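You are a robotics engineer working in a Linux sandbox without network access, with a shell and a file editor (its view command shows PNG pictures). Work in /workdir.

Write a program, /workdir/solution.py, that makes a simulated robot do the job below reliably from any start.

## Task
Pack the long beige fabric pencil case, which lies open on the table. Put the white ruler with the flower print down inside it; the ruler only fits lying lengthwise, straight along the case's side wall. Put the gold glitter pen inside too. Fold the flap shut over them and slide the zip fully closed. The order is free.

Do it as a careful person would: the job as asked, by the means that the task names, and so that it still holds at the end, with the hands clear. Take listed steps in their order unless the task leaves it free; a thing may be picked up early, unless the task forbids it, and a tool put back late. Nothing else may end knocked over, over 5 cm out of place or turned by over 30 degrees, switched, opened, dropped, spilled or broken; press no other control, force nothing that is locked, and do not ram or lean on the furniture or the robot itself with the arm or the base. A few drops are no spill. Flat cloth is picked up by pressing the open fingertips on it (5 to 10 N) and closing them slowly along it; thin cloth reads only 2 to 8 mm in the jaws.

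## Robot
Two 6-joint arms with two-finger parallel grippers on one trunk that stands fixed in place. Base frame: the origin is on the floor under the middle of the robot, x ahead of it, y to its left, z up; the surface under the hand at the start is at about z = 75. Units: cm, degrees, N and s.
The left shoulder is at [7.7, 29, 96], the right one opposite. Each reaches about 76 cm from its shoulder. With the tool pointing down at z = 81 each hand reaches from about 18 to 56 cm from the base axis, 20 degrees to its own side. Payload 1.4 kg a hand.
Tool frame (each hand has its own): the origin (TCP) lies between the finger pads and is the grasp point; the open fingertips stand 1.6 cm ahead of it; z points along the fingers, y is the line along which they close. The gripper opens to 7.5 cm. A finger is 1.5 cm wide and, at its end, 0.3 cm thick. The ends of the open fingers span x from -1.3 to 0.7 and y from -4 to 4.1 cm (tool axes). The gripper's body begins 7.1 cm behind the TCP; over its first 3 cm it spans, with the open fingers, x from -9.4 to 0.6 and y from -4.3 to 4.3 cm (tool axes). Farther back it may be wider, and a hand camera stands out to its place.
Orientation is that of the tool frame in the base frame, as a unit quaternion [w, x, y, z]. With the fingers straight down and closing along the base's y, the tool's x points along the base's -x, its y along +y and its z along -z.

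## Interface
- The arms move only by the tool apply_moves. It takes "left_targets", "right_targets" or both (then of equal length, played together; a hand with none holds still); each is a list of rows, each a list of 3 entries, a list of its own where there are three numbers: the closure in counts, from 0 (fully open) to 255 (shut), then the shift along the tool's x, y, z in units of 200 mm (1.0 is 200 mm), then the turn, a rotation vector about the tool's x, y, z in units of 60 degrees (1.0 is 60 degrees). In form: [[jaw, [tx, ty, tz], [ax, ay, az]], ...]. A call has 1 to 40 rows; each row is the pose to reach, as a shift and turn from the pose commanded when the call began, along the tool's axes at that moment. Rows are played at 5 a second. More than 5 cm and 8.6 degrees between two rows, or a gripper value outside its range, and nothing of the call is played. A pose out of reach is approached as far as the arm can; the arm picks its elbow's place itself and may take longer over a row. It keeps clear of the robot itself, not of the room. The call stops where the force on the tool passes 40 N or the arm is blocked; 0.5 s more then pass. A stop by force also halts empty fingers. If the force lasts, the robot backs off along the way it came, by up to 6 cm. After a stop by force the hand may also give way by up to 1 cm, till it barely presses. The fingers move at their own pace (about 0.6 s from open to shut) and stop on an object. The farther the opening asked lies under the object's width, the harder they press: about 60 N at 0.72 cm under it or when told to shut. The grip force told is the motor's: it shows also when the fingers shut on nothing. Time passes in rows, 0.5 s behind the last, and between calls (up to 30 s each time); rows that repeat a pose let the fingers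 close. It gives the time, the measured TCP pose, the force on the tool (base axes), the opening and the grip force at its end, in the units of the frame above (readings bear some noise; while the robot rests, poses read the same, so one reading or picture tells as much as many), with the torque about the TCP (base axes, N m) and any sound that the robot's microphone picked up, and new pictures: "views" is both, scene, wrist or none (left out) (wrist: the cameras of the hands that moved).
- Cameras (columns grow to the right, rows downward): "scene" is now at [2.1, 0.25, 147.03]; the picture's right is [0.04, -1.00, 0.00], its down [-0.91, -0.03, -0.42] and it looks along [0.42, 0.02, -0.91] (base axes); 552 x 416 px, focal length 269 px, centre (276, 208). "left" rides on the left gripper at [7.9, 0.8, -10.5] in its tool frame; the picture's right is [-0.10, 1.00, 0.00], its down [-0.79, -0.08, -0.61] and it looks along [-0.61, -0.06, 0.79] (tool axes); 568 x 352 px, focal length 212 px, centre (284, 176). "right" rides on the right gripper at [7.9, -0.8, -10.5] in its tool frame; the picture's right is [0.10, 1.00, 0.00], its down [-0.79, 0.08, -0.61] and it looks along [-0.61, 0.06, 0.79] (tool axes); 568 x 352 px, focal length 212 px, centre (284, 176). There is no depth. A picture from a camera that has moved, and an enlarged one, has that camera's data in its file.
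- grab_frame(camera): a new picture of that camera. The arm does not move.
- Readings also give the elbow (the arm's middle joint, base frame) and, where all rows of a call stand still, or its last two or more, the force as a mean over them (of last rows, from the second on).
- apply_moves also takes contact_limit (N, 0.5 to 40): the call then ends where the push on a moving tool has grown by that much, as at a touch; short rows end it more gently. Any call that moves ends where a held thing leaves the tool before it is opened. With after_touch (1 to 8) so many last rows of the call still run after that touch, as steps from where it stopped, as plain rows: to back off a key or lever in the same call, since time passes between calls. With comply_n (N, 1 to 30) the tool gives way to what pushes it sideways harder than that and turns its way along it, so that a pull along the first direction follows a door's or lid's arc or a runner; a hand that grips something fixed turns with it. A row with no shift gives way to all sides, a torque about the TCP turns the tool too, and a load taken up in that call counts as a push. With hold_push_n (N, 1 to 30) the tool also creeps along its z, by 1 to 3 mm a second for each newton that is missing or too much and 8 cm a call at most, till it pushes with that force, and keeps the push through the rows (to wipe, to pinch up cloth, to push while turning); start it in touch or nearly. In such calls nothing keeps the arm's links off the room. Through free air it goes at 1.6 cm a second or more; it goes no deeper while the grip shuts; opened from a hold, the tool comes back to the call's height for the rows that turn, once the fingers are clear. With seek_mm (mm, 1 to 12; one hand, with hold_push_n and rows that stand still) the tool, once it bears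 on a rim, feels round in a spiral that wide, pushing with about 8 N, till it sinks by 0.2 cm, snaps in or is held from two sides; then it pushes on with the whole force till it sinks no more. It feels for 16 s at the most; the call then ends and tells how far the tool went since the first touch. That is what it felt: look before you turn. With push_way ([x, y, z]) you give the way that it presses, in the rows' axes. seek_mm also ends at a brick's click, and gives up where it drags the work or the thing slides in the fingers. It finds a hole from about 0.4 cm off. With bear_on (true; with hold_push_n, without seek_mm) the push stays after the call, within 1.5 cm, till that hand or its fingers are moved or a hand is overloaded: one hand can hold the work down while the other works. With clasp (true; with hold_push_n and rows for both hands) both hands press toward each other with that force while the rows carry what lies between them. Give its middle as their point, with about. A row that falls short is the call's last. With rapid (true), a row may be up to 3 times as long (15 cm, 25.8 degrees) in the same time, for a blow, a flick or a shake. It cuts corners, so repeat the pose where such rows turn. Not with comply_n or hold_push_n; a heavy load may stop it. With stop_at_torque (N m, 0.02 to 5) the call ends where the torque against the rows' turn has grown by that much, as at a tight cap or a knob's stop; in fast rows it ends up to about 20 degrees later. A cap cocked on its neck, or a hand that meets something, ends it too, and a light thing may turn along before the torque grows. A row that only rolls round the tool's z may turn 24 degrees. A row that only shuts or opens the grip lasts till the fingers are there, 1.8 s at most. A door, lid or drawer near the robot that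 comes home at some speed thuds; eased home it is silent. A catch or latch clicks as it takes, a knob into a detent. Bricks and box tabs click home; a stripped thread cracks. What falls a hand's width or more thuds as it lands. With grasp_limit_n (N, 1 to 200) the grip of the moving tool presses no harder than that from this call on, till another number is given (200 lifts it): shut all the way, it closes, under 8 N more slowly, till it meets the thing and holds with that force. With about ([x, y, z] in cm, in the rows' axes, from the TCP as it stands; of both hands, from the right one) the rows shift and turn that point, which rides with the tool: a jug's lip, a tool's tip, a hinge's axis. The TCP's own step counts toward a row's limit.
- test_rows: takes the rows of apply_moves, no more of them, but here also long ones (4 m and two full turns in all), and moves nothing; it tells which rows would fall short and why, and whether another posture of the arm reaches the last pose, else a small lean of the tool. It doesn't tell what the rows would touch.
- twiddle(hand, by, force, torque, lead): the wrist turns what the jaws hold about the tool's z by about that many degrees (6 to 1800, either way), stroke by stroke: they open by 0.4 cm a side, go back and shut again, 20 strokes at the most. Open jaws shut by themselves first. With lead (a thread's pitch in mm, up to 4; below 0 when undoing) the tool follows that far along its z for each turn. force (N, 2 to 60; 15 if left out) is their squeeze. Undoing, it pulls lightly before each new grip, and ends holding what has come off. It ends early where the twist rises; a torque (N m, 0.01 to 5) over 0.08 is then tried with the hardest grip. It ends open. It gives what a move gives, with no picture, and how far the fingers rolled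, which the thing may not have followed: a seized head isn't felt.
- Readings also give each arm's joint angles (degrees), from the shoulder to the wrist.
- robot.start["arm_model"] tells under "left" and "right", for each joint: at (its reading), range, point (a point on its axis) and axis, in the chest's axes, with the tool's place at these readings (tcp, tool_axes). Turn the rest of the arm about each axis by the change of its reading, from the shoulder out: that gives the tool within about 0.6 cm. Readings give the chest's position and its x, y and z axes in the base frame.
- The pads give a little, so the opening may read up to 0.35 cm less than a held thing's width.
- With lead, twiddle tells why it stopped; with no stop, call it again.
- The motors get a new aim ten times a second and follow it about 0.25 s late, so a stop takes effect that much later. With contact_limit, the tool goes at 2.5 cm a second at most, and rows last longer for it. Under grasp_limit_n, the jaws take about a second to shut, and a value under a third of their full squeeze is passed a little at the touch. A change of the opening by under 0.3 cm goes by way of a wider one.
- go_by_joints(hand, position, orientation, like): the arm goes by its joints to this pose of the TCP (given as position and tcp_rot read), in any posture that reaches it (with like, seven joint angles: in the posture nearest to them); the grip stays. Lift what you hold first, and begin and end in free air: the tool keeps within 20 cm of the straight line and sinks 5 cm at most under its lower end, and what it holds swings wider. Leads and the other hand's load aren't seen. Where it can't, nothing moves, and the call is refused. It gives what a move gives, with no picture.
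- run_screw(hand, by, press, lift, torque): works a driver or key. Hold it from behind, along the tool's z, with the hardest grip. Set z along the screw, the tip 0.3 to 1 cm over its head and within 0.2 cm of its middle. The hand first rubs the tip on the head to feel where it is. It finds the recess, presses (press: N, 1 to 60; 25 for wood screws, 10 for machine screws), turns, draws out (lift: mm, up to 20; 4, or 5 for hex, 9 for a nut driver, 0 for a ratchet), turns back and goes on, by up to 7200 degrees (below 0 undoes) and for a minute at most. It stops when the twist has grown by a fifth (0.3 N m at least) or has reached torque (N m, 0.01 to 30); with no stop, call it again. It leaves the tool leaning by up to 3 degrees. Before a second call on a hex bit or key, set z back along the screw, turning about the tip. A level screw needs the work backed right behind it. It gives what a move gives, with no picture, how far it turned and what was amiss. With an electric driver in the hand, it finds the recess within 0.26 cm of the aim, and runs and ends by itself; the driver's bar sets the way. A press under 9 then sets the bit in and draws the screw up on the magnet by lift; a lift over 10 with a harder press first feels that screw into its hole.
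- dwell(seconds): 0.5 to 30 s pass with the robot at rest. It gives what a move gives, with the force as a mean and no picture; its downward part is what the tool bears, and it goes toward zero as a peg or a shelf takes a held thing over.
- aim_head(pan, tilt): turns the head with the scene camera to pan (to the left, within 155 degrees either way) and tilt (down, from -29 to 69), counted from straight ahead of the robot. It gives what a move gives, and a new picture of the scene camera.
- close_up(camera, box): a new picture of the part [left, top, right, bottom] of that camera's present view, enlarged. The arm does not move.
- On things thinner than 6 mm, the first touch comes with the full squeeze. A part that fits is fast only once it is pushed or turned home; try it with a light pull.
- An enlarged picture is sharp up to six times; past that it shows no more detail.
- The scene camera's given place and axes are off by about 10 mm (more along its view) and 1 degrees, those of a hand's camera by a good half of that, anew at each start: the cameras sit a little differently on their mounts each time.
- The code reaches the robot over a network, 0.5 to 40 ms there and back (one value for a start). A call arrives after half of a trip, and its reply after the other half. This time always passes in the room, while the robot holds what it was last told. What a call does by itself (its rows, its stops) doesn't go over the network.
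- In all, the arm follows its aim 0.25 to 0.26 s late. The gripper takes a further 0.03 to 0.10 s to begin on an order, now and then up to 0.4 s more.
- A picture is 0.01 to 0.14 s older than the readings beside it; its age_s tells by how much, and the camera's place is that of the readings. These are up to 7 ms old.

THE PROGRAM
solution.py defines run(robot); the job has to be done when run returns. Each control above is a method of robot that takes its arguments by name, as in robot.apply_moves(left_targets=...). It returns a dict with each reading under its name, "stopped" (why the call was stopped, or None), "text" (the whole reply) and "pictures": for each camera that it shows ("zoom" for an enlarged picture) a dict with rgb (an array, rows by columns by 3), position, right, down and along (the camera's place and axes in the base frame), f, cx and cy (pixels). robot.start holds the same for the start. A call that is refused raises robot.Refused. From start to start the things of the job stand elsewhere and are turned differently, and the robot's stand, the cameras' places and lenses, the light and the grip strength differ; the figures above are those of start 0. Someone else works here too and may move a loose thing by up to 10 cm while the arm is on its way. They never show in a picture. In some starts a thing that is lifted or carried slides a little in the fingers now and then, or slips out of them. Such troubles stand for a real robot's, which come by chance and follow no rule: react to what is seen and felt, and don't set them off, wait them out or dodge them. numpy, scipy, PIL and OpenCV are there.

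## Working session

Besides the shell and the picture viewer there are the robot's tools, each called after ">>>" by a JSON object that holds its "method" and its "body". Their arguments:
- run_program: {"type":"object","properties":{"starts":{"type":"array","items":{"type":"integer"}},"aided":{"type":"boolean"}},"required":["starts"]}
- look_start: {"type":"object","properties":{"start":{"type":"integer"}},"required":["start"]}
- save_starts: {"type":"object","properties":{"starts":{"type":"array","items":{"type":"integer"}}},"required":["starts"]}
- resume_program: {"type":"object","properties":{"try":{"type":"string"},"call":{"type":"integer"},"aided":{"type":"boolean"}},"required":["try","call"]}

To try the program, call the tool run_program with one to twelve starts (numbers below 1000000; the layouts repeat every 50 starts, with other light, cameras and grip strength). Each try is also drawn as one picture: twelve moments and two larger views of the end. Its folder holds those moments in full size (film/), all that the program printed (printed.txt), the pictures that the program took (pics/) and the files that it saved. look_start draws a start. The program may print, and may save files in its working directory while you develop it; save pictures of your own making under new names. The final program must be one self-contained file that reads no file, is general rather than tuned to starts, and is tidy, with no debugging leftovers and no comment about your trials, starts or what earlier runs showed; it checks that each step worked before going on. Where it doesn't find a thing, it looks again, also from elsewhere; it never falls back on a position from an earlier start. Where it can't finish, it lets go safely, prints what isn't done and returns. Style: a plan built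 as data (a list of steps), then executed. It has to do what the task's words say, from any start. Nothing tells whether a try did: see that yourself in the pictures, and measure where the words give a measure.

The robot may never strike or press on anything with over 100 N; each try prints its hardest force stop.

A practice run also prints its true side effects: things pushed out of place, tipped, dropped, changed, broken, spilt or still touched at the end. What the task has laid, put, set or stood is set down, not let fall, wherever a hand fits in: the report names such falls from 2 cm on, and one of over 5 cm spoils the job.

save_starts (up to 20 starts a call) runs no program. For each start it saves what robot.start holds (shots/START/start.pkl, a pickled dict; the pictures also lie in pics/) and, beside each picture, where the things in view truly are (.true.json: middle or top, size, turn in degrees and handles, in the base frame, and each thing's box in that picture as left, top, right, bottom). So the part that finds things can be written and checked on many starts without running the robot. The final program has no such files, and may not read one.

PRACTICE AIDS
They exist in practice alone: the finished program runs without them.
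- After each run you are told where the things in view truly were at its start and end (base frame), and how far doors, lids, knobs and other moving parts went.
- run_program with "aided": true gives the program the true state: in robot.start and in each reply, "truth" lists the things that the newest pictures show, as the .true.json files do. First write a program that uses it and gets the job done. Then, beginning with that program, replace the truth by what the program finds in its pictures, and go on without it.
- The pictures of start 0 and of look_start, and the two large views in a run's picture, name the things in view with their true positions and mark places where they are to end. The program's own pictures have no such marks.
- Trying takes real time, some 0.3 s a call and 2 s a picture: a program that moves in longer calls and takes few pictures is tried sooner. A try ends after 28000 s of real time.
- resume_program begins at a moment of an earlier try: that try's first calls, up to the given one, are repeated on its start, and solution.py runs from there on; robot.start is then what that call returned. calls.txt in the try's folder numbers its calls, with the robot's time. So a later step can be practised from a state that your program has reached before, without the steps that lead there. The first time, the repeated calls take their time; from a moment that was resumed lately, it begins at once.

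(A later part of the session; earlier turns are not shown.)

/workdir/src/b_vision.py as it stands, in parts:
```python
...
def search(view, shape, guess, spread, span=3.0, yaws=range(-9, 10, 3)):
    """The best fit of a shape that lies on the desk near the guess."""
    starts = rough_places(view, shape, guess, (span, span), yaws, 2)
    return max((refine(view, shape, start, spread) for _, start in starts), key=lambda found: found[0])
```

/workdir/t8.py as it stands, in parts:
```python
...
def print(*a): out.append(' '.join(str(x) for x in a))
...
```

>>> {"method": "run_program", "body": {"starts": [102,109,104,103,106,111], "aided": true}}

```text
start 102: the program ran to its end; ended at 243 s after 202 calls; force stops 0; side effects: none; picture: runs/024_start102/film.png
truly, at the start (base frame, cm): floral ruler middle [38.1, 26.3, 75.1], turned -178.0 degrees; pencil case top [42.9, 8.8, 75.3], turned 60.0 degrees; glitter pen middle [32.8, -13.0, 75.6], turned 117.0 degrees; pencil case flap middle [45.7, 7.2, 78.9], turned to 110.0 degrees (shut 0.0, open 110.0); pencil case zip middle [39.1, 2.3, 79.5], slid to 16.0 (shut 0.0, open 16.0); key ring middle [48.7, 18.3, 76.9], turned to -0.2 degrees (shut -5.0, open 110.0); pencil case middle [42.9, 8.8, 77.0], turned 60.0 degrees; rubber stamp middle [60.0, 44.0, 78.9], turned -90.0 degrees; tape dispenser middle [71.0, 11.5, 78.6], turned -4.0 degrees
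truly, at the end (base frame, cm): pencil case top [43.1, 9.3, 75.3], turned 59.0 degrees; pencil case flap middle [44.1, 8.7, 78.7], turned to -0.0 degrees (shut 0.0, open 110.0); pencil case zip middle [47.4, 16.6, 79.5], slid to -0.0 (shut 0.0, open 16.0)
truly, parts that move: pencil case flap turns from 0 (shut) to 110 (open) degrees: 110 at the start, -0 to 110 on the way, -0 at the end; pencil case zip slides from 0 (shut) to 160 (open) mm: 160 at the start, -0 to 160 on the way, -0 at the end; key ring turns from -5 (shut) to 110 (open) degrees: -0.2 at the start, -2 to -0.2 on the way, -2 at the end; stapler arm turns from 0 (shut) to 9 (open) degrees: -0 at the start, -0 to -0 on the way, -0 at the end; pen button slides from 0 (shut) to 4 (open) mm: -0 at the start, -0 to -0 on the way, -0 at the end; letter scale tare button slides from 0 (shut) to 2 (open) mm: -0 at the start, -0 to -0 on the way, -0 at the end

start 109: the program ran to its end; ended at 366 s after 287 calls; force stops 0; side effects: none; picture: runs/024_start109/film.png
truly, at the start (base frame, cm): floral ruler middle [43.4, -2.9, 75.1], turned -7.0 degrees; pencil case top [50.1, 3.3, 75.3], turned 83.0 degrees; glitter pen middle [37.2, -30.9, 75.6], turned 96.0 degrees; pencil case flap middle [53.3, 2.9, 78.9], turned to 110.0 degrees (shut 0.0, open 110.0); pencil case middle [50.1, 3.3, 77.0], turned 83.0 degrees; key ring middle [51.8, 14.3, 76.9], turned to -0.2 degrees (shut -5.0, open 110.0); zebra bookmark middle [63.3, -22.2, 76.5], turned -90.0 degrees; bird bookmark middle [65.2, -16.6, 76.5], turned -90.0 degrees; wrapped notebook middle [67.4, -20.1, 75.8], turned -90.0 degrees
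truly, at the end (base frame, cm): pencil case top [50.3, 5.6, 75.3], turned 79.0 degrees; pencil case flap middle [51.5, 5.3, 78.7], turned to -0.0 degrees (shut 0.0, open 110.0); pencil case zip middle [51.9, 13.9, 79.5], slid to -0.0 (shut 0.0, open 16.0)
truly, parts that move: pencil case flap turns from 0 (shut) to 110 (open) degrees: 110 at the start, -0 to 110 on the way, -0 at the end; key ring turns from -5 (shut) to 110 (open) degrees: -0.2 at the start, -3.1 to -0.2 on the way, -3.1 at the end; stapler arm turns from 0 (shut) to 9 (open) degrees: -0 at the start, -0 to -0 on the way, -0 at the end; pencil case zip slides from 0 (shut) to 160 (open) mm: 160 at the start, -0 to 160 on the way, -0 at the end; pen button slides from 0 (shut) to 4 (open) mm: -0 at the start, -0 to -0 on the way, -0 at the end; letter scale tare button slides from 0 (shut) to 2 (open) mm: -0 at the start, -0 to -0 on the way, -0 at the end
[216|202] fold_flap: the case is not where it was

start 104: the program ran to its end; ended at 961 s after 883 calls; force stops 0; side effects: none; picture: runs/024_start104/film.png
truly, at the start (base frame, cm): floral ruler middle [29.7, 19.5, 75.1], turned 79.0 degrees; pencil case top [41.5, -11.4, 75.3], turned 45.0 degrees; glitter pen middle [35.9, -28.4, 75.6], turned 124.0 degrees; pencil case flap middle [43.8, -13.6, 78.9], turned to 110.0 degrees (shut 0.0, open 110.0); pencil case zip middle [36.2, -16.8, 79.5], slid to 16.0 (shut 0.0, open 16.0); pencil case middle [41.5, -11.4, 77.0], turned 45.0 degrees; key ring middle [49.5, -3.7, 76.9], turned to -0.2 degrees (shut -5.0, open 110.0); zebra bookmark middle [58.3, -22.2, 76.5], turned -90.0 degrees; wrapped craft mat middle [58.1, -33.9, 75.1], turned -91.0 degrees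; bird bookmark middle [60.2, -16.6, 76.5], turned -90.0 degrees; bear sticky note pack middle [57.6, -43.0, 75.2], turned -90.0 degrees; wrapped notebook middle [62.4, -20.1, 75.8], turned -90.0 degrees; pencil middle [64.2, -28.4, 75.4], turned -180.0 degrees; glue tape roller middle [64.8, -33.3, 75.7], turned -90.0 degrees; heart corner bookmark middle [68.1, -23.6, 76.6], turned -90.0 degrees; cat index tab pack middle [59.6, -50.7, 75.2], turned -89.0 degrees
truly, at the end (base frame, cm): pencil case top [42.8, -8.4, 75.3], turned 50.0 degrees; pencil case flap middle [43.8, -9.2, 78.7], turned to -0.0 degrees (shut 0.0, open 110.0); pencil case zip middle [48.2, -2.0, 79.5], slid to 0.0 (shut 0.0, open 16.0)
truly, parts that move: pencil case flap turns from 0 (shut) to 110 (open) degrees: 110 at the start, -0 to 110 on the way, -0 at the end; pencil case zip slides from 0 (shut) to 160 (open) mm: 160 at the start, -0 to 160 on the way, 0 at the end; key ring turns from -5 (shut) to 110 (open) degrees: -0.2 at the start, -5 to -0.1 on the way, -5 at the end; stapler arm turns from 0 (shut) to 9 (open) degrees: -0 at the start, -0 to -0 on the way, -0 at the end; pen button slides from 0 (shut) to 4 (open) mm: -0 at the start, -0 to -0 on the way, -0 at the end
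[109|255] close_zip: the right arm stopped short: stopped in row 3 (right hand): the held thing left the tool; the comman
[258|311] close_zip: the right arm stopped short: stopped in row 2 (right hand): the held thing left the tool; the comman
[314|372] close_zip: the right arm stopped short: stopped in row 7 (right hand): the held thing left the tool; the comman
[374|401] close_zip: the right arm stopped short: stopped in row 2 (right hand): the held thing left the tool; the comman
[403|581] close_zip: the fingers do not get hold of the slider
[584|673] close_zip: the fingers do not get hold of the slider
[842|751] close_zip: the fingers do not get hold of the slider
[944|856] close_zip: the fingers do not get hold of the slider

start 103: the program ran to its end; ended at 846 s after 712 calls; force stops 0; side effects: none; picture: runs/024_start103/film.png
truly, at the start (base frame, cm): floral ruler middle [43.5, 9.4, 75.1], turned -100.0 degrees; pencil case top [55.0, -5.0, 75.3], turned -90.0 degrees; glitter pen middle [47.1, -6.2, 75.6], turned 67.0 degrees; pencil case flap middle [51.8, -5.0, 78.9], turned to 110.0 degrees (shut 0.0, open 110.0); key ring middle [54.6, -16.1, 76.9], turned to -0.2 degrees (shut -5.0, open 110.0); pencil case middle [55.0, -5.0, 77.0], turned -90.0 degrees
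truly, at the end (base frame, cm): floral ruler middle [57.7, -5.6, 75.4], turned 174.0 degrees; pencil case top [58.2, -5.4, 75.3], turned -96.0 degrees; glitter pen middle [59.5, -5.8, 75.9], turned 83.0 degrees; pencil case flap middle [57.0, -5.3, 78.7], turned to -0.0 degrees (shut 0.0, open 110.0)
truly, parts that move: pencil case flap turns from 0 (shut) to 110 (open) degrees: 110 at the start, -0 to 110 on the way, -0 at the end; key ring turns from -5 (shut) to 110 (open) degrees: -0.2 at the start, -5 to -0.2 on the way, -5 at the end; pencil case zip slides from 0 (shut) to 160 (open) mm: 160 at the start, 85.9 to 160 on the way, 86.6 at the end; pen button slides from 0 (shut) to 4 (open) mm: -0 at the start, -0 to -0 on the way, -0 at the end; letter scale tare button slides from 0 (shut) to 2 (open) mm: -0 at the start, -0 to -0 on the way, -0 at the end; stapler arm turns from 0 (shut) to 9 (open) degrees: -0 at the start, -0 to -0 on the way, -0 at the end
[110|214] close_zip: the right arm stopped short: stopped in row 1 (right hand): the held thing left the tool; the comman
[217|288] close_zip: the fingers do not get hold of the slider
[291|390] close_zip: the fingers do not get hold of the slider
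[392|462] close_zip: the fingers do not get hold of the slider
[465|562] close_zip: the fingers do not get hold of the slider
[564|647] close_zip: the fingers do not get hold of the slider
[650|737] close_zip: the fingers do not get hold of the slider
[740|833] close_zip: the fingers do not get hold of the slider

start 106: the program ran to its end; ended at 229 s after 201 calls; force stops 0; side effects: none; picture: runs/024_start106/film.png
truly, at the start (base frame, cm): floral ruler middle [28.5, 6.6, 75.1], turned -169.0 degrees; pencil case top [38.9, -4.9, 75.3], turned -94.0 degrees; glitter pen middle [46.1, -28.1, 75.6], turned -150.0 degrees; pencil case flap middle [35.7, -4.7, 78.9], turned to 110.0 degrees (shut 0.0, open 110.0); pencil case zip middle [39.5, 2.6, 79.5], slid to 16.0 (shut 0.0, open 16.0); key ring middle [37.7, -15.9, 76.9], turned to -0.2 degrees (shut -5.0, open 110.0); pencil case middle [38.9, -4.9, 77.0], turned -94.0 degrees; zebra bookmark middle [58.3, -17.2, 76.5], turned -90.0 degrees; wrapped craft mat middle [58.1, -28.9, 75.1], turned -91.0 degrees; bird bookmark middle [60.2, -11.6, 76.5], turned -90.0 degrees; wrapped notebook middle [62.4, -15.1, 75.8], turned -90.0 degrees; bear sticky note pack middle [57.6, -38.0, 75.2], turned -90.0 degrees
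truly, at the end (base frame, cm): floral ruler middle [38.0, -7.0, 75.4], turned 177.0 degrees; pencil case top [38.5, -6.6, 75.3], turned -93.0 degrees; glitter pen middle [39.9, -7.7, 75.8], turned -93.0 degrees; pencil case flap middle [37.3, -6.5, 78.7], turned to -0.0 degrees (shut 0.0, open 110.0); pencil case zip middle [38.1, -15.0, 79.5], slid to -0.0 (shut 0.0, open 16.0); rubber stamp middle [55.0, 44.0, 78.9], turned -90.0 degrees; stapler arm middle [55.5, 58.8, 79.1], turned to -0.0 degrees (shut 0.0, open 9.0); key ring middle [37.6, -17.6, 76.8], turned to -1.9 degrees (shut -5.0, open 110.0); stapler middle [55.5, 59.0, 76.6], turned -84.0 degrees; clear sticky note pack middle [56.7, -58.0, 75.2], turned -90.0 degrees; bear sticky note pack middle [57.6, -38.0, 75.2], turned -90.0 degrees
truly, parts that move: pencil case flap turns from 0 (shut) to 110 (open) degrees: 110 at the start, -0 to 110 on the way, -0 at the end; pencil case zip slides from 0 (shut) to 160 (open) mm: 160 at the start, -0 to 160 on the way, -0 at the end; key ring turns from -5 (shut) to 110 (open) degrees: -0.2 at the start, -1.9 to -0.2 on the way, -1.9 at the end; stapler arm turns from 0 (shut) to 9 (open) degrees: -0 at the start, -0 to -0 on the way, -0 at the end; pen button slides from 0 (shut) to 4 (open) mm: -0 at the start, -0 to -0 on the way, -0 at the end

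start 111: the program ran to its end; ended at 252 s after 234 calls; force stops 0; side effects: none; picture: runs/024_start111/film.png
truly, at the start (base frame, cm): floral ruler middle [46.4, 5.0, 75.1], turned -56.0 degrees; pencil case top [50.7, -12.4, 75.3], turned 174.0 degrees; glitter pen middle [39.3, -27.2, 75.6], turned -152.0 degrees; pencil case flap middle [51.0, -9.2, 78.9], turned to 110.0 degrees (shut 0.0, open 110.0); key ring middle [39.7, -10.9, 76.9], turned to -0.2 degrees (shut -5.0, open 110.0); pencil case middle [50.7, -12.4, 77.0], turned 174.0 degrees; rubber stamp middle [65.0, 39.0, 78.9], turned -90.0 degrees; stapler arm middle [65.5, 53.8, 79.1], turned to -0.0 degrees (shut 0.0, open 9.0)
truly, at the end (base frame, cm): floral ruler middle [48.6, -10.0, 75.4], turned 86.0 degrees; glitter pen middle [47.5, -11.9, 75.8], turned 176.0 degrees; pencil case flap middle [48.8, -9.3, 78.7], turned to -0.0 degrees (shut 0.0, open 110.0); pencil case zip middle [40.3, -10.0, 79.5], slid to 0.0 (shut 0.0, open 16.0)
truly, parts that move: pencil case flap turns from 0 (shut) to 110 (open) degrees: 110 at the start, -0 to 110 on the way, -0 at the end; key ring turns from -5 (shut) to 110 (open) degrees: -0.2 at the start, -3.3 to -0.2 on the way, -3.3 at the end; stapler arm turns from 0 (shut) to 9 (open) degrees: -0 at the start, -0 to -0 on the way, -0 at the end; pencil case zip slides from 0 (shut) to 160 (open) mm: 160 at the start, -0 to 160 on the way, 0 at the end; pen button slides from 0 (shut) to 4 (open) mm: -0 at the start, -0 to -0 on the way, -0 at the end
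```

```bash
cd /workdir; cat > lg.py <<'E'
import sys,re
for d in sys.argv[2:]:
    print('==',d)
    for l in open(d+'/log.txt'):
        if re.search(sys.argv[1],l):
            l=re.sub(r'\s+',' ',l); l=re.sub(r'\[ ','[',l); l=re.sub(r' \]',']',l); l=re.sub(r'(\d\.\d\d)\d+',r'\1',l); print(l[:210])
E
python lg.py 'station|pinch|peak|pull|zipped|Trying|flap [TF]' runs/024_start10{2,6,9} runs/024_start111 | sed 's/miss \[[^]]*\]//'; python lg.py 'station|pinch|peak|pull|zipped|Trying|flap [TF]' runs/024_start104 | head -50 | sed 's/miss \[[^]]*\]//';  python lg.py 'station|pinch|peak|pull|zipped|Trying|flap [TF]' runs/024_start103 | head -30 | sed 's/miss \[[^]]*\]//'
```

```text
== runs/024_start102
station 20.0 left [0. 180. 0.] 
flap False 0.58 
flap True 1.01 
station 20.0 -1.5 left [0. 180. 0.] 
flap True 1.02 
 pinch 0 top 3.90 rise 0.35 gap 0.43 
 peak 8.0 
 [213s] pull left 13.97 dragged 0.40 spot [-5.59 0.08 3.99] l gap 0.42  | case [-0.09 -0.55 0.13] -0 t0 flap -0.0 zip 13.92 
 peak 9.2 
 [215s] pull left 10.94 dragged 0.04 spot [-2.56 0.04 3.96] l gap 0.42  | case [-0.08 -0.64 0.13] -0 t0 flap -0.0 zip 10.86 
 peak 9.2 
 [217s] pull left 8.18 dragged 0.16 spot [0.2 -0.01 3.93] l gap 0.43  | case [-0.1 -0.67 0.13] -0 t0 flap -0.0 zip 8.09 
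 peak 9.8 
 [220s] pull left 5.48 dragged 0.44 spot [2.9 -0.1 3.91] l gap 0.43  | case [-0.27 -0.74 0.13] -1 t0 flap -0.0 zip 5.34 
 peak 10.0 
 [222s] pull left 2.63 dragged 0.04 spot [5.75 -0.14 3.89] l gap 0.43  | case [-0.22 -0.69 0.13] -1 t0 flap -0.0 zip 2.46 
 peak 10.4 
 [224s] pull left 0.20 dragged 0.32 spot [8.18 -0.17 3.87] l gap 0.43  | case [-0.27 -0.76 0.13] -1 t0 flap -0.0 zip -0.0 
 [228s] zipped l gap 1.87  | case [-0.18 -0.71 0.13] -0 t0 flap -0.0 zip -0.0 
flap True 1.02 
== runs/024_start106
station 20.0 right [-180. 0. 0.] 
flap False 0.41 
flap True 1.01 
station 15.0 -1.5 right [-179. 0. 16.] 
flap True 1.01 
 pinch 0 top 3.75 rise 0.42 gap 0.48 
 peak 10.6 
 [198s] pull left 14.55 dragged 0.24 spot [-6.16 0.4 4.12] r gap 0.48  | case [-0.16 0.22 0.15] 2 t0 flap -0.0 zip 14.52 
 peak 8.8 
 [200s] pull left 11.69 dragged 0.12 spot [-3.31 0.45 4.08] r gap 0.48  | case [-0.28 0.22 0.15] 2 t0 flap -0.0 zip 11.59 
 peak 7.8 
 [202s] pull left 8.82 dragged 0.08 spot [-0.43 0.53 4.07] r gap 0.48  | case [-0.37 0.32 0.15] 2 t0 flap -0.0 zip 8.67 
 peak 7.4 
 [204s] pull left 5.97 dragged 0.12 spot [2.42 0.57 4.05] r gap 0.48  | case [-0.49 0.32 0.15] 2 t0 flap -0.0 zip 5.72 
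 peak 7.2 
 [206s] pull left 3.07 dragged 0.12 spot [5.32 0.62 4.03] r gap 0.48  | case [-0.51 0.33 0.15] 2 t0 flap -0.0 zip 2.69 
 peak 3.3 
 [208s] pull left 0.29 dragged 0.04 spot [8.1 0.61 4.03] r gap 0.48  | case [-0.54 0.23 0.25] 2 t0 flap -0.0 zip -0.0 
 peak 6.3 
 [209s] pull left 0.28 dragged 1.40 spot [8.1 0.5 4.02] r gap 0.48  | case [-0.61 0.06 0.25] 3 t1 flap -0.0 zip -0.0 
 [214s] zipped r gap 1.84  | case [-0.41 0.08 0.15] 3 t0 flap -0.0 zip -0.0 
flap True 1.01 
== runs/024_start109
station 6.73 left [-0. -170. -0.] 
flap False 0.65 
Trying to fold the flap shut: the case is not where it was 
station 10.81 left [-0. -170. -0.] 
flap False 0.62 
flap True 0.99 
station -3.0 -1.5 left [166. -3. -45.] 
flap True 1.04 
 pinch 0 top 3.91 rise 0.02 gap 0.43 
 pinch 0 top 3.91 rise 0.23 gap 0.40 
 pinch 0 top 3.91 rise 0.34 gap 0.40 
 peak 10.6 
 [300s] pull left 14.77 dragged 0.44 spot [-6.35 -0.19 4.2] l gap 0.39  | case [-1.39 0.96 -0.24] 0 t0 flap -0.0 zip 14.65 
 peak 8.8 
 [302s] pull left 12.08 dragged 0.32 spot [-3.66 -0.14 4.15] l gap 0.39  | case [-1.59 0.88 -0.24] 0 t0 flap -0.0 zip 11.73 
 peak 9.4 
 [304s] pull left 9.22 dragged 0.24 spot [-0.8 -0.12 4.14] l gap 0.39  | case [-1.83 0.88 -0.24] 0 t0 flap -0.0 zip 8.66 
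 peak 9.6 
 [306s] pull left 6.43 dragged 0.28 spot [1.99 -0.08 4.12] l gap 0.39  | case [-2.11 0.88 -0.24] 0 t0 flap -0.0 zip 5.61 
 peak 9.5 
 [308s] pull left 3.94 dragged 0.32 spot [4.49 -0.06 4.09] l gap 0.39  | case [-2.41 0.78 -0.24] 0 t0 flap -0.0 zip 2.82 
 peak 8.1 
 [310s] pull left 1.45 dragged 0.40 spot [6.97 -0.04 4.06] l gap 0.39  | case [-2.73 0.9 -0.24] -1 t0 flap -0.0 zip -0.0 
 peak 8.1 
 [312s] pull left 1.34 dragged 3.12 spot [7.09 -0.38 4.08] l gap 0.41  | case [-2.62 0.52 -0.24] -1 t0 flap -0.0 zip -0.0 
 [318s] zipped l gap 1.79  | case [-3.58 0.23 -0.24] 0 t0 flap -0.0 zip 1.51 
station 17.85 -1.5 left [0. 180. 0.] 
flap True 1.01 
 pinch 0 top 3.61 rise 0.36 gap 0.44 
 peak 9.8 
 [340s] pull left -0.12 dragged 0.52 spot [8.54 0.09 3.81] l gap 0.43  | case [-1.05 0.85 -0.17] -0 t0 flap -0.0 zip -0.0 
 [344s] zipped l gap 1.84  | case [-0.63 0.82 -0.27] -0 t0 flap -0.0 zip -0.0 
flap True 1.0 
== runs/024_start111
station 15.0 right [-179. 0. 16.] 
flap False 0.42 
flap True 0.94 
station 5.0 -1.5 right [-174. 0. 47.] 
flap True 0.94 
 pinch 0 top 4.01 rise 0.20 gap 0.47 
 pinch 0 top 4.01 rise 0.17 gap 0.45 
 pinch 0 top 4.01 rise 0.27 gap 0.47 
 peak 9.6 
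 [199s] pull left 14.64 dragged 0.08 spot [-6.13 -0.12 4.18] r gap 0.46  | case [-0.03 0.77 0.09] 0 t0 flap -0.0 zip 14.68 
 peak 8.0 
 [201s] pull left 11.92 dragged 0.20 spot [-3.42 -0.06 4.15] r gap 0.46  | case [-0.23 0.77 0.09] 0 t0 flap -0.0 zip 11.88 
 peak 9.0 
 [203s] pull left 10.09 dragged 1.12 spot [-1.59 -0.24 4.12] r gap 0.46  | case [-0.32 0.45 0.09] 0 t0 flap -0.0 zip 9.96 
 [209s] zipped r gap 1.86  | case [-1.31 0.18 0.09] 0 t0 flap -0.0 zip 9.94 
station 15.0 -1.5 right [-179. 0. 16.] 
flap True 0.93 
 pinch 0 top 3.78 rise 0.32 gap 0.43 
 peak 10.7 
 [226s] pull left 8.64 dragged 0.16 spot [-0.15 -0.12 4.01] r gap 0.44  | case [-0.24 0.68 -0.03] -0 t0 flap -0.0 zip 8.47 
 peak 9.0 
 [228s] pull left 6.02 dragged 0.16 spot [2.47 -0.05 3.96] r gap 0.44  | case [-0.4 0.68 -0.03] -0 t0 flap -0.0 zip 5.73 
 peak 7.8 
 [230s] pull left 3.20 dragged 0.20 spot [5.28 -0.03 3.94] r gap 0.44  | case [-0.49 0.59 -0.03] -0 t0 flap -0.0 zip 2.8 
 peak 3.4 
 [232s] pull left 0.49 dragged 0.12 spot [8. 0.01 3.92] r gap 0.44  | case [-0.61 0.59 -0.03] -0 t0 flap -0.0 zip 0.01 
 peak 1.9 
 [233s] pull left 0.22 dragged 0.96 spot [8.27 -0.44 3.94] r gap 0.44  | case [-0.44 0.16 0.27] -0 t2 flap -0.0 zip -0.0 
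 [238s] zipped r gap 1.84  | case [-0.03 0.09 -0.03] -0 t0 flap -0.0 zip 0.0 
flap True 0.95 
== runs/024_start104
station 20.0 right [0. 180. 0.] 
flap False 0.4 
flap True 0.97 
station 10.0 -1.5 right [0. 160. 0.] 
flap True 0.98 
 pinch 0 top 4.01 rise 0.24 gap 0.46 
 peak 5.3 
 [202s] pull left 12.96 dragged 0.12 spot [-3.26 -0.08 4.22] r gap 0.45  | case [-1.38 0.37 0.21] -1 t0 flap -0.0 zip 11.72 
 peak 8.1 
 [204s] pull left 10.15 dragged 0.12 spot [-0.45 -0.05 4.29] r gap 0.45  | case [-1.5 0.37 0.21] -1 t0 flap -0.0 zip 8.84 
 peak 8.7 
 [206s] pull left 7.37 dragged 0.04 spot [2.33 -0.05 4.3] r gap 0.45  | case [-1.54 0.37 0.21] -1 t0 flap -0.0 zip 6.09 
 peak 9.5 
 [208s] pull left 4.63 dragged 0.08 spot [5.07 -0.07 4.36] r gap 0.46  | case [-1.55 0.44 0.21] -1 t0 flap -0.0 zip 3.34 
 peak 9.8 
 [211s] pull left 1.86 dragged 0.04 spot [7.84 -0.04 4.41] r gap 0.46  | case [-1.52 0.37 0.21] -1 t0 flap -0.0 zip 0.59 
 peak 8.1 
 [213s] pull left 1.51 dragged 0.96 spot [8.19 0.01 4.52] r gap 0.46  | case [-2.06 0.5 0.81] -1 t4 flap -0.0 zip -0.0 
 [218s] zipped r gap 1.87  | case [-2.69 0.58 0.21] -1 t0 flap -0.0 zip 0.0 
station 10.0 -1.5 right [0. 160. 0.] 
flap True 0.97 
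 pinch 0 top 3.92 rise 0.29 gap 0.00 
 pinch -0.6 top 3.86 rise 0.11 gap 0.04 
 pinch -0.6 top 3.86 rise 0.34 gap 0.00 
 pinch 0.6 top 3.89 rise 0.08 gap 0.44 
Trying to close the zip: the right arm stopped short: stopped in row 3 (right hand): the held thing left the tool; the commanded pose is now the measured one 
station 10.0 -1.5 right [0. 160. 0.] 
flap True 0.98 
 pinch 0 top 3.95 rise 0.06 gap 0.09 
 pinch 0 top 3.95 rise 0.33 gap 0.01 
 pinch -0.6 top 3.89 rise 0.14 gap 0.07 
 pinch -0.6 top 3.89 rise 0.46 gap 0.00 
 pinch -0.6 top 3.89 rise 0.20 gap 0.01 
 pinch -0.6 top 3.89 rise 0.30 gap 0.06 
 pinch 0.6 top 3.92 rise 0.11 gap 0.45 
Trying to close the zip: the right arm stopped short: stopped in row 2 (right hand): the held thing left the tool; the commanded pose is now the measured one 
station 10.0 -1.5 right [0. 160. 0.] 
flap True 0.95 
 pinch 0 top 3.90 rise 0.13 gap 0.02 
 pinch 0 top 3.90 rise 0.19 gap 0.00 
 pinch 0 top 3.90 rise 0.34 gap 0.01 
 pinch -0.6 top 3.88 rise 0.17 gap 0.09 
 pinch -0.6 top 3.88 rise 0.38 gap 0.00 
 pinch 0.6 top 3.89 rise 0.13 gap 0.42 
 pinch 0.6 top 3.89 rise 0.27 gap 0.40 
Trying to close the zip: the right arm stopped short: stopped in row 7 (right hand): the held thing left the tool; the commanded pose is now the measured one 
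station 10.0 -1.5 right [0. 160. 0.] 
flap True 0.98 
 pinch 0 top 3.90 rise 0.15 gap 0.42 
== runs/024_start103
station 5.0 right [-174. 0. 47.] 
flap False 0.56 
flap True 0.93 
station -9.14 -1.5 right [-166. -3. 45.] 
flap True 0.84 
 pinch 0 top 4.10 rise 0.35 gap 0.39 
 peak 5.9 
 [207s] pull left 14.70 dragged 0.28 spot [-6.34 0.38 4.43] r gap 0.33  | case [-0.25 1.04 -0.07] 2 t0 flap -0.0 zip 14.74 
 peak 5.2 
 [210s] pull left 11.70 dragged 0.16 spot [-3.33 0.46 4.39] r gap 0.33  | case [-0.42 1.14 -0.07] 2 t0 flap -0.0 zip 11.61 
 peak 4.5 
 [212s] pull left 11.85 dragged 3.20 spot [-3.48 0.52 4.36] r gap 0.33  | case [-3.52 1.15 -0.07] 2 t0 flap -0.0 zip 8.59 
Trying to close the zip: the right arm stopped short: stopped in row 1 (right hand): the held thing left the tool; the commanded pose is now the measured one 
station -3.0 -1.5 right [-166. -3. 45.] 
flap True 0.74 
 pinch 0 top 3.59 rise 0.34 gap 0.00 
 pinch -0.6 top 4.04 rise 0.47 gap 0.00 
 pinch -0.6 top 4.04 rise 0.16 gap 0.00 
 pinch -0.6 top 4.04 rise 0.35 gap 0.00 
 pinch 0.6 top 3.81 rise 0.26 gap 0.03 
 pinch -1.2 top 3.69 rise 0.19 gap 0.01 
 pinch -1.2 top 3.69 rise 0.27 gap 0.01 
 pinch 1.2 top 4.13 rise 0.33 gap 0.02 
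Trying to close the zip: the fingers do not get hold of the slider 
station -3.0 -1.5 right [-166. -3. 45.] 
flap True 1.05 
 pinch 0 top 4.05 rise 0.22 gap 0.00 
 pinch 0 top 4.05 rise 0.05 gap 0.00 
 pinch 0 top 4.05 rise 0.74 gap 0.00 
```

```bash
cd /workdir && ls && wc -l src/*.py && cat build.py && cat src/a_base.py src/b_vision.py
```

```text
ba.pkl
ba.py
ba2.pkl
ba2.py
build.py
dat.py
ev.py
ev2.py
ex1.py
ex10.py
ex2.py
ex3.py
ex4.py
ex5.py
ex6.py
ex7.py
ex8.py
ex9.py
fin.py
fin2.py
fingers.pkl
fr.py
lay.py
laytab.py
lg.py
lib0.py
m.png
m2.png
mont.py
ov.py
pics
plot.py
reach.py
reach2.py
runs
shots
shp.py
solution.py
src
src_v1
start0
t1.py
t2.py
t3.py
t4.py
t5.py
t6.py
t7.py
t8.py
tab.py
views.pkl
   97 src/a_base.py
  260 src/b_vision.py
  154 src/c_arm.py
  166 src/d_find.py
  175 src/e_carry.py
   70 src/f_pack.py
  167 src/g_close.py
   57 src/h_run.py
   56 src/z_dev.py
 1202 total
import sys,re,glob
final='final' in sys.argv
parts=sorted(glob.glob('/workdir/src/[a-y]_*.py'))+([] if final else ['/workdir/src/z_dev.py'])
out=[]
for p in parts:
    s=open(p).read()
    if not p.endswith('a_base.py'): s='\n'.join(l for l in s.split('\n') if not re.match(r'from ([a-y]_\w+ import \*|scipy)',l))
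    if final: s='\n'.join(l for l in s.split('\n') if not l.endswith('# DEV'))
    out.append(s.strip('\n'))
open('/workdir/solution.py','w').write('\n\n\n'.join(out)+'\n')
import collections
import contextlib
import itertools

import cv2
import numpy as np
from scipy.ndimage import gaussian_filter
from scipy.optimize import least_squares
from scipy.spatial.transform import Rotation

DESK = 75.0
TIP = 1.6


def shift(x=0.0, y=0.0, z=0.0):
    pose = np.eye(4)
    pose[:3, 3] = x, y, z
    return pose


def turn(x=0.0, y=0.0, z=0.0):
    """The pose turned by this rotation vector, in degrees."""
    pose = np.eye(4)
    pose[:3, :3] = cv2.Rodrigues(np.radians([float(x), float(y), float(z)]))[0]
    return pose


def frame(position, axes):
    pose = shift(*position)
    pose[:3, :3] = axes
    return pose


def carry(pose, points):
    return np.asarray(points, float) @ pose[:3, :3].T + pose[:3, 3]


def rotation_vector(pose):
    return Rotation.from_matrix(pose[:3, :3]).as_rotvec(degrees=True)


inv = np.linalg.inv
norm = np.linalg.norm


def apart(a, b):
    """Distance and angle between two poses."""
    return norm(a[:3, 3] - b[:3, 3]), norm(rotation_vector(inv(a) @ b))


SIDES = {'left': 1, 'right': -1}
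UPPER_ARM, FOREARM, ELBOW_BEND, WRIST_LINK = 26.4, 25.22, 13.76, 7.4
WRIST = np.array([-4.4, 0.0, -16.63])
UP = np.array([0.0, 0.0, 1.0])


def arm_root(side):
    return np.array([6.0, 30.0 * SIDES[side], 96.0])


def solve(side, pose):
    """The joint angles (heading, shoulder, elbow, pitch, yaw, roll) that bring the tool to this pose."""
    wrist = carry(pose, WRIST) - arm_root(side)
    heading = np.arctan2(wrist[1], wrist[0])
    out = np.array([np.cos(heading), np.sin(heading), 0.0])
    x, y, z = pose[:3, :3].T
    yaw = np.arcsin(np.clip(z[1] * out[0] - z[0] * out[1], -1, 1))
    slope = np.arctan2(z @ out, z[2]) % (2 * np.pi)
    far, high = wrist @ out - 2 - WRIST_LINK * np.sin(slope), wrist[2] - WRIST_LINK * np.cos(slope)
    span = np.hypot(far, high)
    bend = np.arccos(np.clip((span ** 2 - UPPER_ARM ** 2 - FOREARM ** 2) / (2 * UPPER_ARM * FOREARM), -1, 1))
    shoulder = np.arctan2(far, high) - np.arctan2(FOREARM * np.sin(bend), UPPER_ARM + FOREARM * np.cos(bend))
    elbow = bend + np.radians(ELBOW_BEND)
    across = out * np.cos(slope) - UP * np.sin(slope)
    return np.degrees([heading, shoulder, elbow, slope - shoulder - elbow, yaw, np.arctan2(y @ across, x @ across)])


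def place(side, q):
    """The tool's pose at these joint angles."""
    heading, shoulder, elbow, pitch, yaw, roll = q
    pose = shift(*arm_root(side)) @ turn(z=heading) @ shift(x=2) @ turn(y=shoulder) @ shift(z=UPPER_ARM)
    pose = pose @ turn(y=elbow - ELBOW_BEND) @ shift(z=FOREARM) @ turn(y=pitch + ELBOW_BEND) @ shift(z=WRIST_LINK)
    return pose @ turn(x=-yaw) @ turn(z=-roll) @ shift(*-WRIST)


def between(a, b, step, angle):
    """Evenly spaced poses from a (left out) to b."""
    distance, twist = apart(a, b)
    count = int(max(distance / step, twist / angle)) + 1
    vector = rotation_vector(inv(a) @ b)
    return [frame(a[:3, 3] + t * (b[:3, 3] - a[:3, 3]), (a @ turn(*(t * vector)))[:3, :3])
            for t in np.arange(1, count + 1) / count]


def hand(x, y, z, pitch=0):
    """The tool pointing down with its fingertips here and its camera toward -x; pitch lowers the camera."""
    return shift(x, y, z) @ turn(y=180 - pitch) @ shift(z=-TIP)
from a_base import *
from scipy.ndimage import gaussian_filter


class View:
    """A picture, with the pose of its camera."""

    def __init__(self, picture, pose=None):
        self.rgb = picture['rgb'].astype(np.float32)
        self.f, self.centre = picture['f'], np.array([picture['cx'], picture['cy']]) - 0.5
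        axes = np.array([picture['right'], picture['down'], picture['along']]).T
        self.pose = frame(picture['position'], Rotation.from_matrix(axes).as_matrix()) if pose is None else pose
        self.soft = cv2.GaussianBlur(self.rgb, (0, 0), 0.7)
        self.tone = self.soft @ np.float32([1.5, 0.0, -0.5])
        self.clear = np.ones(self.tone.shape, np.uint8)

    def pixels(self, points):
        """Where points given in the camera's frame show."""
        return points[..., :2] / np.maximum(points[..., 2:], 0.5) * self.f + self.centre

    def project(self, points):
        return self.pixels(carry(inv(self.pose), points))

    def hide(self, points, margin=4):
        """Marks what this convex body covers as not to be used."""
        hull = cv2.convexHull(self.project(points).round().astype(np.int32))
        cv2.fillConvexPoly(self.clear, hull, 0)
        cv2.polylines(self.clear, [hull], True, 0, 2 * margin)

    def sees(self, pixels):
        return sample(self.clear, pixels, cv2.INTER_NEAREST, cv2.BORDER_CONSTANT) > 0

    def likeness(self, shape, pose):
        """How much more each pixel's colour belongs inside the shape's silhouette than around it, from 0 to 1."""
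        inside = np.zeros_like(self.clear)
        for body in shape:
            cv2.fillConvexPoly(inside, cv2.convexHull(self.pixels(carry(pose, body)).round().astype(np.int32)), 1)
        depth = cv2.distanceTransform(inside, cv2.DIST_L2, 3) - cv2.distanceTransform(1 - inside, cv2.DIST_L2, 3)
        red, green, blue = np.log(self.soft + 12).transpose(2, 0, 1)
        colour = np.ravel_multi_index(np.int32([(red + green + blue) * 8 / 3 - 20, (red - blue) * 25 + 14,
                                                (red + blue - 2 * green) * 12 + 6]), (25, 40, 12), mode='clip')
        shares = []
        for zone in (depth > min(2, depth.max() / 3), (depth < -4) & (depth > -28)):
            counts = np.bincount(colour[zone & (self.clear > 0)], minlength=12000).reshape(25, 40, 12)
            shares.append(gaussian_filter(counts / max(counts.sum(), 1), 1.0).ravel() + 2e-5)
        return cv2.GaussianBlur(np.float32(shares[0] / sum(shares))[colour], (0, 0), 0.8)


def slope(image, pixels, normals, width=1.0):
    """How much the image rises over the width against the normals."""
    along = normals[..., ::-1] * [1.5, -1.5]
    return sum(sample(image, pixels + k * along - width / 2 * normals) - sample(image, pixels + k * along + width / 2 * normals)
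               for k in (-1, 0, 1)) / 3


def sample(image, pixels, how=cv2.INTER_LINEAR, border=cv2.BORDER_REPLICATE):
    grid = np.float32(pixels).reshape(len(pixels), -1, 2)
    return cv2.remap(image, grid, None, how, borderMode=border).reshape(np.shape(pixels)[:-1] + image.shape[2:])


def along_chain(view, pose, chain, spacing):
    """Points on a chain of corners, and the normals to its right in the picture."""
    chain = np.asarray(chain, float)
    lengths = np.r_[0, np.cumsum(norm(np.diff(chain, axis=0), axis=1))]
    marks = np.arange(spacing / 2, lengths[-1], spacing)
    points, ahead = (np.stack([np.interp(marks + d, lengths, c) for c in chain.T], 1) for d in (0, 0.01))
    way = view.pixels(carry(pose, ahead)) - view.pixels(carry(pose, points))
    return points, way[:, ::-1] * [1, -1] / np.maximum(norm(way, axis=1, keepdims=True), 1e-9)


def outline(view, pose, bodies, spacing=0.3):
    """Points on the silhouette of convex bodies, with the outward normals in the picture."""
    corners = [np.float32(view.pixels(carry(pose, body))) for body in bodies]
    orders = [cv2.convexHull(c, returnPoints=False).ravel() for c in corners]
    points, normals = [], []
    for k, (body, order) in enumerate(zip(bodies, orders)):
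        p, n = along_chain(view, pose, body[np.r_[order, order[0]]], spacing)
        keep = np.ones(len(p), bool)
        for j in set(range(len(bodies))) - {k}:
            hull = corners[j][orders[j]]
            keep &= [cv2.pointPolygonTest(hull, tuple(u), True) < -1 for u in view.pixels(carry(pose, p)) + 3 * n]
        points.append(p[keep])
        normals.append(n[keep])
    return np.vstack(points), np.vstack(normals)


def fit(view, edges, strength, pose_of, spread, reaches, x=None):
    """Moves a model onto the picture's edges, searching as far as the reaches (pixels), one after the other.

    pose_of(x) is the model's pose in the camera's frame, with x about zero within spread. edges(pose) gives
    points on its edges with their normals, and strength(pixels, normals) rates an edge there from 0 to 1.
    Returns x, whose last entry is how far the edges bleed outward, and the share of the points that lie on one.
    """
    spread = np.r_[spread, 0.6]
    x = np.zeros(len(spread)) if x is None else x
    for reach in reaches:
        pose, steps = pose_of(x[:-1]), np.arange(-reach - 0.5, reach + 0.6, 0.5)
        points, normals = edges(pose)
        base = view.pixels(carry(pose, points)) + x[-1] * normals
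        seen = view.sees(base)
        if seen.sum() < 12:
            return x, 0.0
        points, normals = points[seen], normals[seen]
        profile = strength(base[seen, None] + steps[:, None] * normals[:, None], normals[:, None])

        def across(x):
            return (view.pixels(carry(pose_of(x[:-1]), points)) * normals).sum(1) + x[-1]

        middle = profile[:, 1:-1]
        peaks = np.where((middle >= profile[:, :-2]) & (middle > profile[:, 2:]), middle, 0)
        rows, best = np.arange(len(points)), (peaks * np.exp(-(steps[1:-1] / reach) ** 2)).argmax(1)
        a, b, c = (profile[rows, best + k] for k in range(3))
        found = across(x) + steps[best + 1] + np.clip(0.25 * (a - c) / np.minimum(a - 2 * b + c, -1e-6), -0.25, 0.25)
        trust = np.clip(3 * peaks[rows, best] - 0.3, 0, 1)
        jacobian = np.stack([(across(x + 1e-3 * d) - across(x)) / 1e-3 for d in np.eye(len(x))], 1)
        for _ in range(3):
            miss = found - across(x)
            weight = trust / (1 + (miss / (0.3 + 0.3 * reach)) ** 2) / (2 + 0.1 * reach ** 2)
            x = x + np.linalg.solve(jacobian.T * weight @ jacobian + np.diag(spread ** -2.0),
                                    jacobian.T @ (weight * miss) - x / spread ** 2)
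    return x, float(np.mean(trust * (abs(found - across(x)) < 1.0 + view.f / 500)))


MOUNTS = {'left': shift(7.925, 0.756, -10.435) @ turn(-28.44, -31.38, 91.77),
          'right': shift(7.906, -0.772, -10.452) @ turn(-30.58, -27.73, 81.12)}
FINGER = np.array([[-4.47, 0, -4.2], [-0.84, 0, 1.21], [-0.05, 0, 1.5], [0.5, 0.15, 1.72], [0.5, 0.32, 1.55],
                   [0.5, 0.81, -1.1], [0.5, 2.2, -4.45]])


def finger(sign, gap):
    """The outline of a finger as its hand's camera sees it, in the tool's frame."""
    return (FINGER + [0, gap / 2, 0]) * [1, sign, 1]


def find_mount(side, pictures):
    """The camera's place on the hand, from the edges of the open fingers that all these pictures share."""
    views = [View(picture) for picture in pictures]
    logs = [np.log(cv2.GaussianBlur(v.rgb, (0, 0), 0.8) + 15) for v in views]

    def strength(pixels, normals):
        slopes = [norm(sample(log, pixels + 0.5 * normals) - sample(log, pixels - 0.5 * normals), axis=-1) for log in logs]
        return np.mean([s / (s + 0.1) for s in slopes], axis=0)

    def edges(pose):
        chains = [along_chain(views[0], pose, finger(sign, 7.5)[::sign], 0.2) for sign in (1, -1)]
        return [np.vstack(part) for part in zip(*chains)]

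    points, normals = edges(inv(MOUNTS[side]))
    shifts = np.array(list(itertools.product(np.arange(-1.2, 1.3, 0.1), np.arange(-1.2, 1.3, 0.1), np.arange(-1.6, 1.7, 0.4))))
    scores = strength(views[0].pixels(carry(inv(MOUNTS[side]), points[::2]) - shifts[:, None]), normals[::2]).mean(1)
    rough = MOUNTS[side] @ shift(*shifts[scores.argmax()])

    def mount(x):
        return rough @ shift(*x[:3]) @ turn(*x[3:6])

    x, quality = fit(views[0], edges, strength, lambda x: inv(mount(x)), [0.5] * 3 + [0.4] * 3, (4, 3, 2, 2, 1.5))
    return mount(x), quality


def fingers(gap):
    return np.vstack([finger(sign, gap) for sign in (1, -1)])


def hand_view(picture, tool, mount, gap):
    """A hand camera's picture, with the gripper masked."""
    view = View(picture, tool @ mount)
    for sign in (1, -1):
        view.hide(carry(tool, np.vstack([finger(sign, gap), [0.5, sign * (gap / 2 + 3.0), -6.0], [-4.5, sign * gap / 2, -6.0]])))
    view.clear[max(int(view.project(carry(tool, [0.6, 0, -5.0]))[1]), 0):] = 0
    return view


def prism(xs, section):
    return np.array([[x, y, z] for x in xs for y, z in section])


def rounded(half_width, half_height, middle, power=2.0, count=20):
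    angles = np.linspace(0, 2 * np.pi, count, endpoint=False)
    ring = np.stack([np.cos(angles), np.sin(angles)], 1)
    return ring / (abs(ring) ** power).sum(1, keepdims=True) ** (1 / power) * [half_width, half_height] + [0, middle]


BODY = np.vstack([prism((-9.2, 9.2), rounded(2.39, 2.05, 2.02, 3.6)), prism((-7.7, 7.7), rounded(2.44, 2.09, 2.02, 3.6))])
FLAP = prism((-7.92, 7.92), [(-2.62, 2.67), (-3.32, 3.33), (-3.97, 4.76)])
RULER = prism((-8.2, 8.2), [(-1.55, 0), (1.55, 0), (1.55, 0.2), (-1.55, 0.2)])
BARREL = prism((-6.1, 6.1), rounded(0.55, 0.55, 0.55, count=12))
PEN_ENDS = prism((-7.45, 7.45), rounded(0.24, 0.24, 0.55, count=8))
OPEN_CASE, SHUT_CASE = [BODY, FLAP], [BODY]
SHAPES = {'case': [OPEN_CASE, SHUT_CASE], 'ruler': [[RULER]], 'pen': [[BARREL, PEN_ENDS]]}
CORNERS = {name: np.vstack(shapes[0]) for name, shapes in SHAPES.items()}


def rough_places(view, shape, guess, span, yaws, count=3, cell=0.2):
    """The best matches (score, place) of the shape, on the desk within span (x, y) of the guess and turned by a yaw."""
    level = DESK + np.vstack(shape)[:, 2].mean()
    rim = int(15 / cell)
    nx, ny = (int(s / cell) + rim for s in span)
    grid = np.mgrid[-nx:nx + 1, -ny:ny + 1].transpose(1, 2, 0) * cell + guess[:2, 3]
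    pixels = view.project(np.dstack([grid, np.full(grid.shape[:2], level)]))
    slopes = np.stack(np.gradient(cv2.GaussianBlur(sample(view.tone, pixels), (0, 0), 1.0)), -1) * view.sees(pixels)[..., None]
    slopes = cv2.GaussianBlur(np.float32(slopes / (norm(slopes, axis=-1, keepdims=True) + 6)), (0, 0), 0.2 / cell)
    eye, maps = view.pose[:3, 3], []

    def on_level(pixels):
        rays = np.c_[(pixels - view.centre) / view.f, np.ones(len(pixels))] @ view.pose[:3, :3].T
        return (eye + rays * (level - eye[2]) / np.minimum(rays[:, 2:], -1e-3))[:, :2]

    for yaw in yaws:
        pose = inv(view.pose) @ guess @ turn(z=yaw)
        points, normals = outline(view, pose, shape, 0.7)
        pixels = view.pixels(carry(pose, points))
        spots = on_level(pixels)
        tangents = on_level(pixels + 0.1 * normals[:, ::-1] * [1, -1]) - spots
        inward = tangents[:, ::-1] * [1, -1] / np.maximum(norm(tangents, axis=1, keepdims=True), 1e-9)
        inward *= -np.sign((inward * (on_level(pixels + 0.1 * normals) - spots)).sum(1, keepdims=True))
        cells = np.clip(np.round((spots - guess[:2, 3]) / cell).astype(int) + rim, 0, 2 * rim)
        maps.append(sum(slopes[i:i + 2 * (nx - rim) + 1, j:j + 2 * (ny - rim) + 1] @ np.float32(n)
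                        for (i, j), n in zip(cells, inward)) / len(cells))
    maps, places, near = np.array(maps), [], int(1.5 / cell)
    for _ in range(count):
        k, i, j = np.unravel_index(maps.argmax(), maps.shape)
        places.append((float(maps[k, i, j]), shift((i - nx + rim) * cell, (j - ny + rim) * cell) @ guess @ turn(z=yaws[k])))
        maps[np.cos(np.radians(np.subtract(yaws, yaws[k]))) > 0.9, max(i - near, 0):i + near, max(j - near, 0):j + near] = -1
    return places


def match(view, shape, pose_of, spread, reach=16):
    """Fits the shape first to where its colours end, then to the sharp edges. Returns x and the quality."""
    def by_colour(pixels, normals):
        return slope(likeness, pixels, normals, 3.0)

    def by_step(pixels, normals):
        middle = pixels[:, [pixels.shape[1] // 2]]
        step = slope(view.soft, middle, normals, 5.0)
        rise = (slope(view.soft, pixels, normals) * step).sum(-1) / (norm(step, axis=-1) + 1e-3)
        return rise / (abs(rise) + 6) * np.clip(2 * slope(likeness, middle, normals, 6.0) + 0.2, 0, 1)

    def edges(pose):
        return outline(view, pose, shape)

    x = np.zeros(len(spread) + 1)
    for reaches in ((reach, reach, 0.7 * reach), (0.7 * reach, reach / 2, 6, 4, 3, 3)):
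        likeness = view.likeness(shape, pose_of(x[:-1]))
        x, _ = fit(view, edges, by_colour, pose_of, spread, reaches, x)
    return fit(view, edges, by_step, pose_of, spread, (2.5, 2, 2), x)


def refine(view, shape, guess, spread, reach=12):
    """Fits the shape's pose, which may shift and turn from the guess by the spread. Returns quality and pose."""
    def moved(x):
        return guess @ shift(*x[:3]) @ turn(*x[3:6])

    x, quality = match(view, shape, lambda x: inv(view.pose) @ moved(x), spread, reach)
    return quality, moved(x)


def search(view, shape, guess, spread, span=3.0, yaws=range(-9, 10, 3)):
    """The best fit of a shape that lies on the desk near the guess."""
    starts = rough_places(view, shape, guess, (span, span), yaws, 2)
    return max((refine(view, shape, start, spread) for _, start in starts), key=lambda found: found[0])
```

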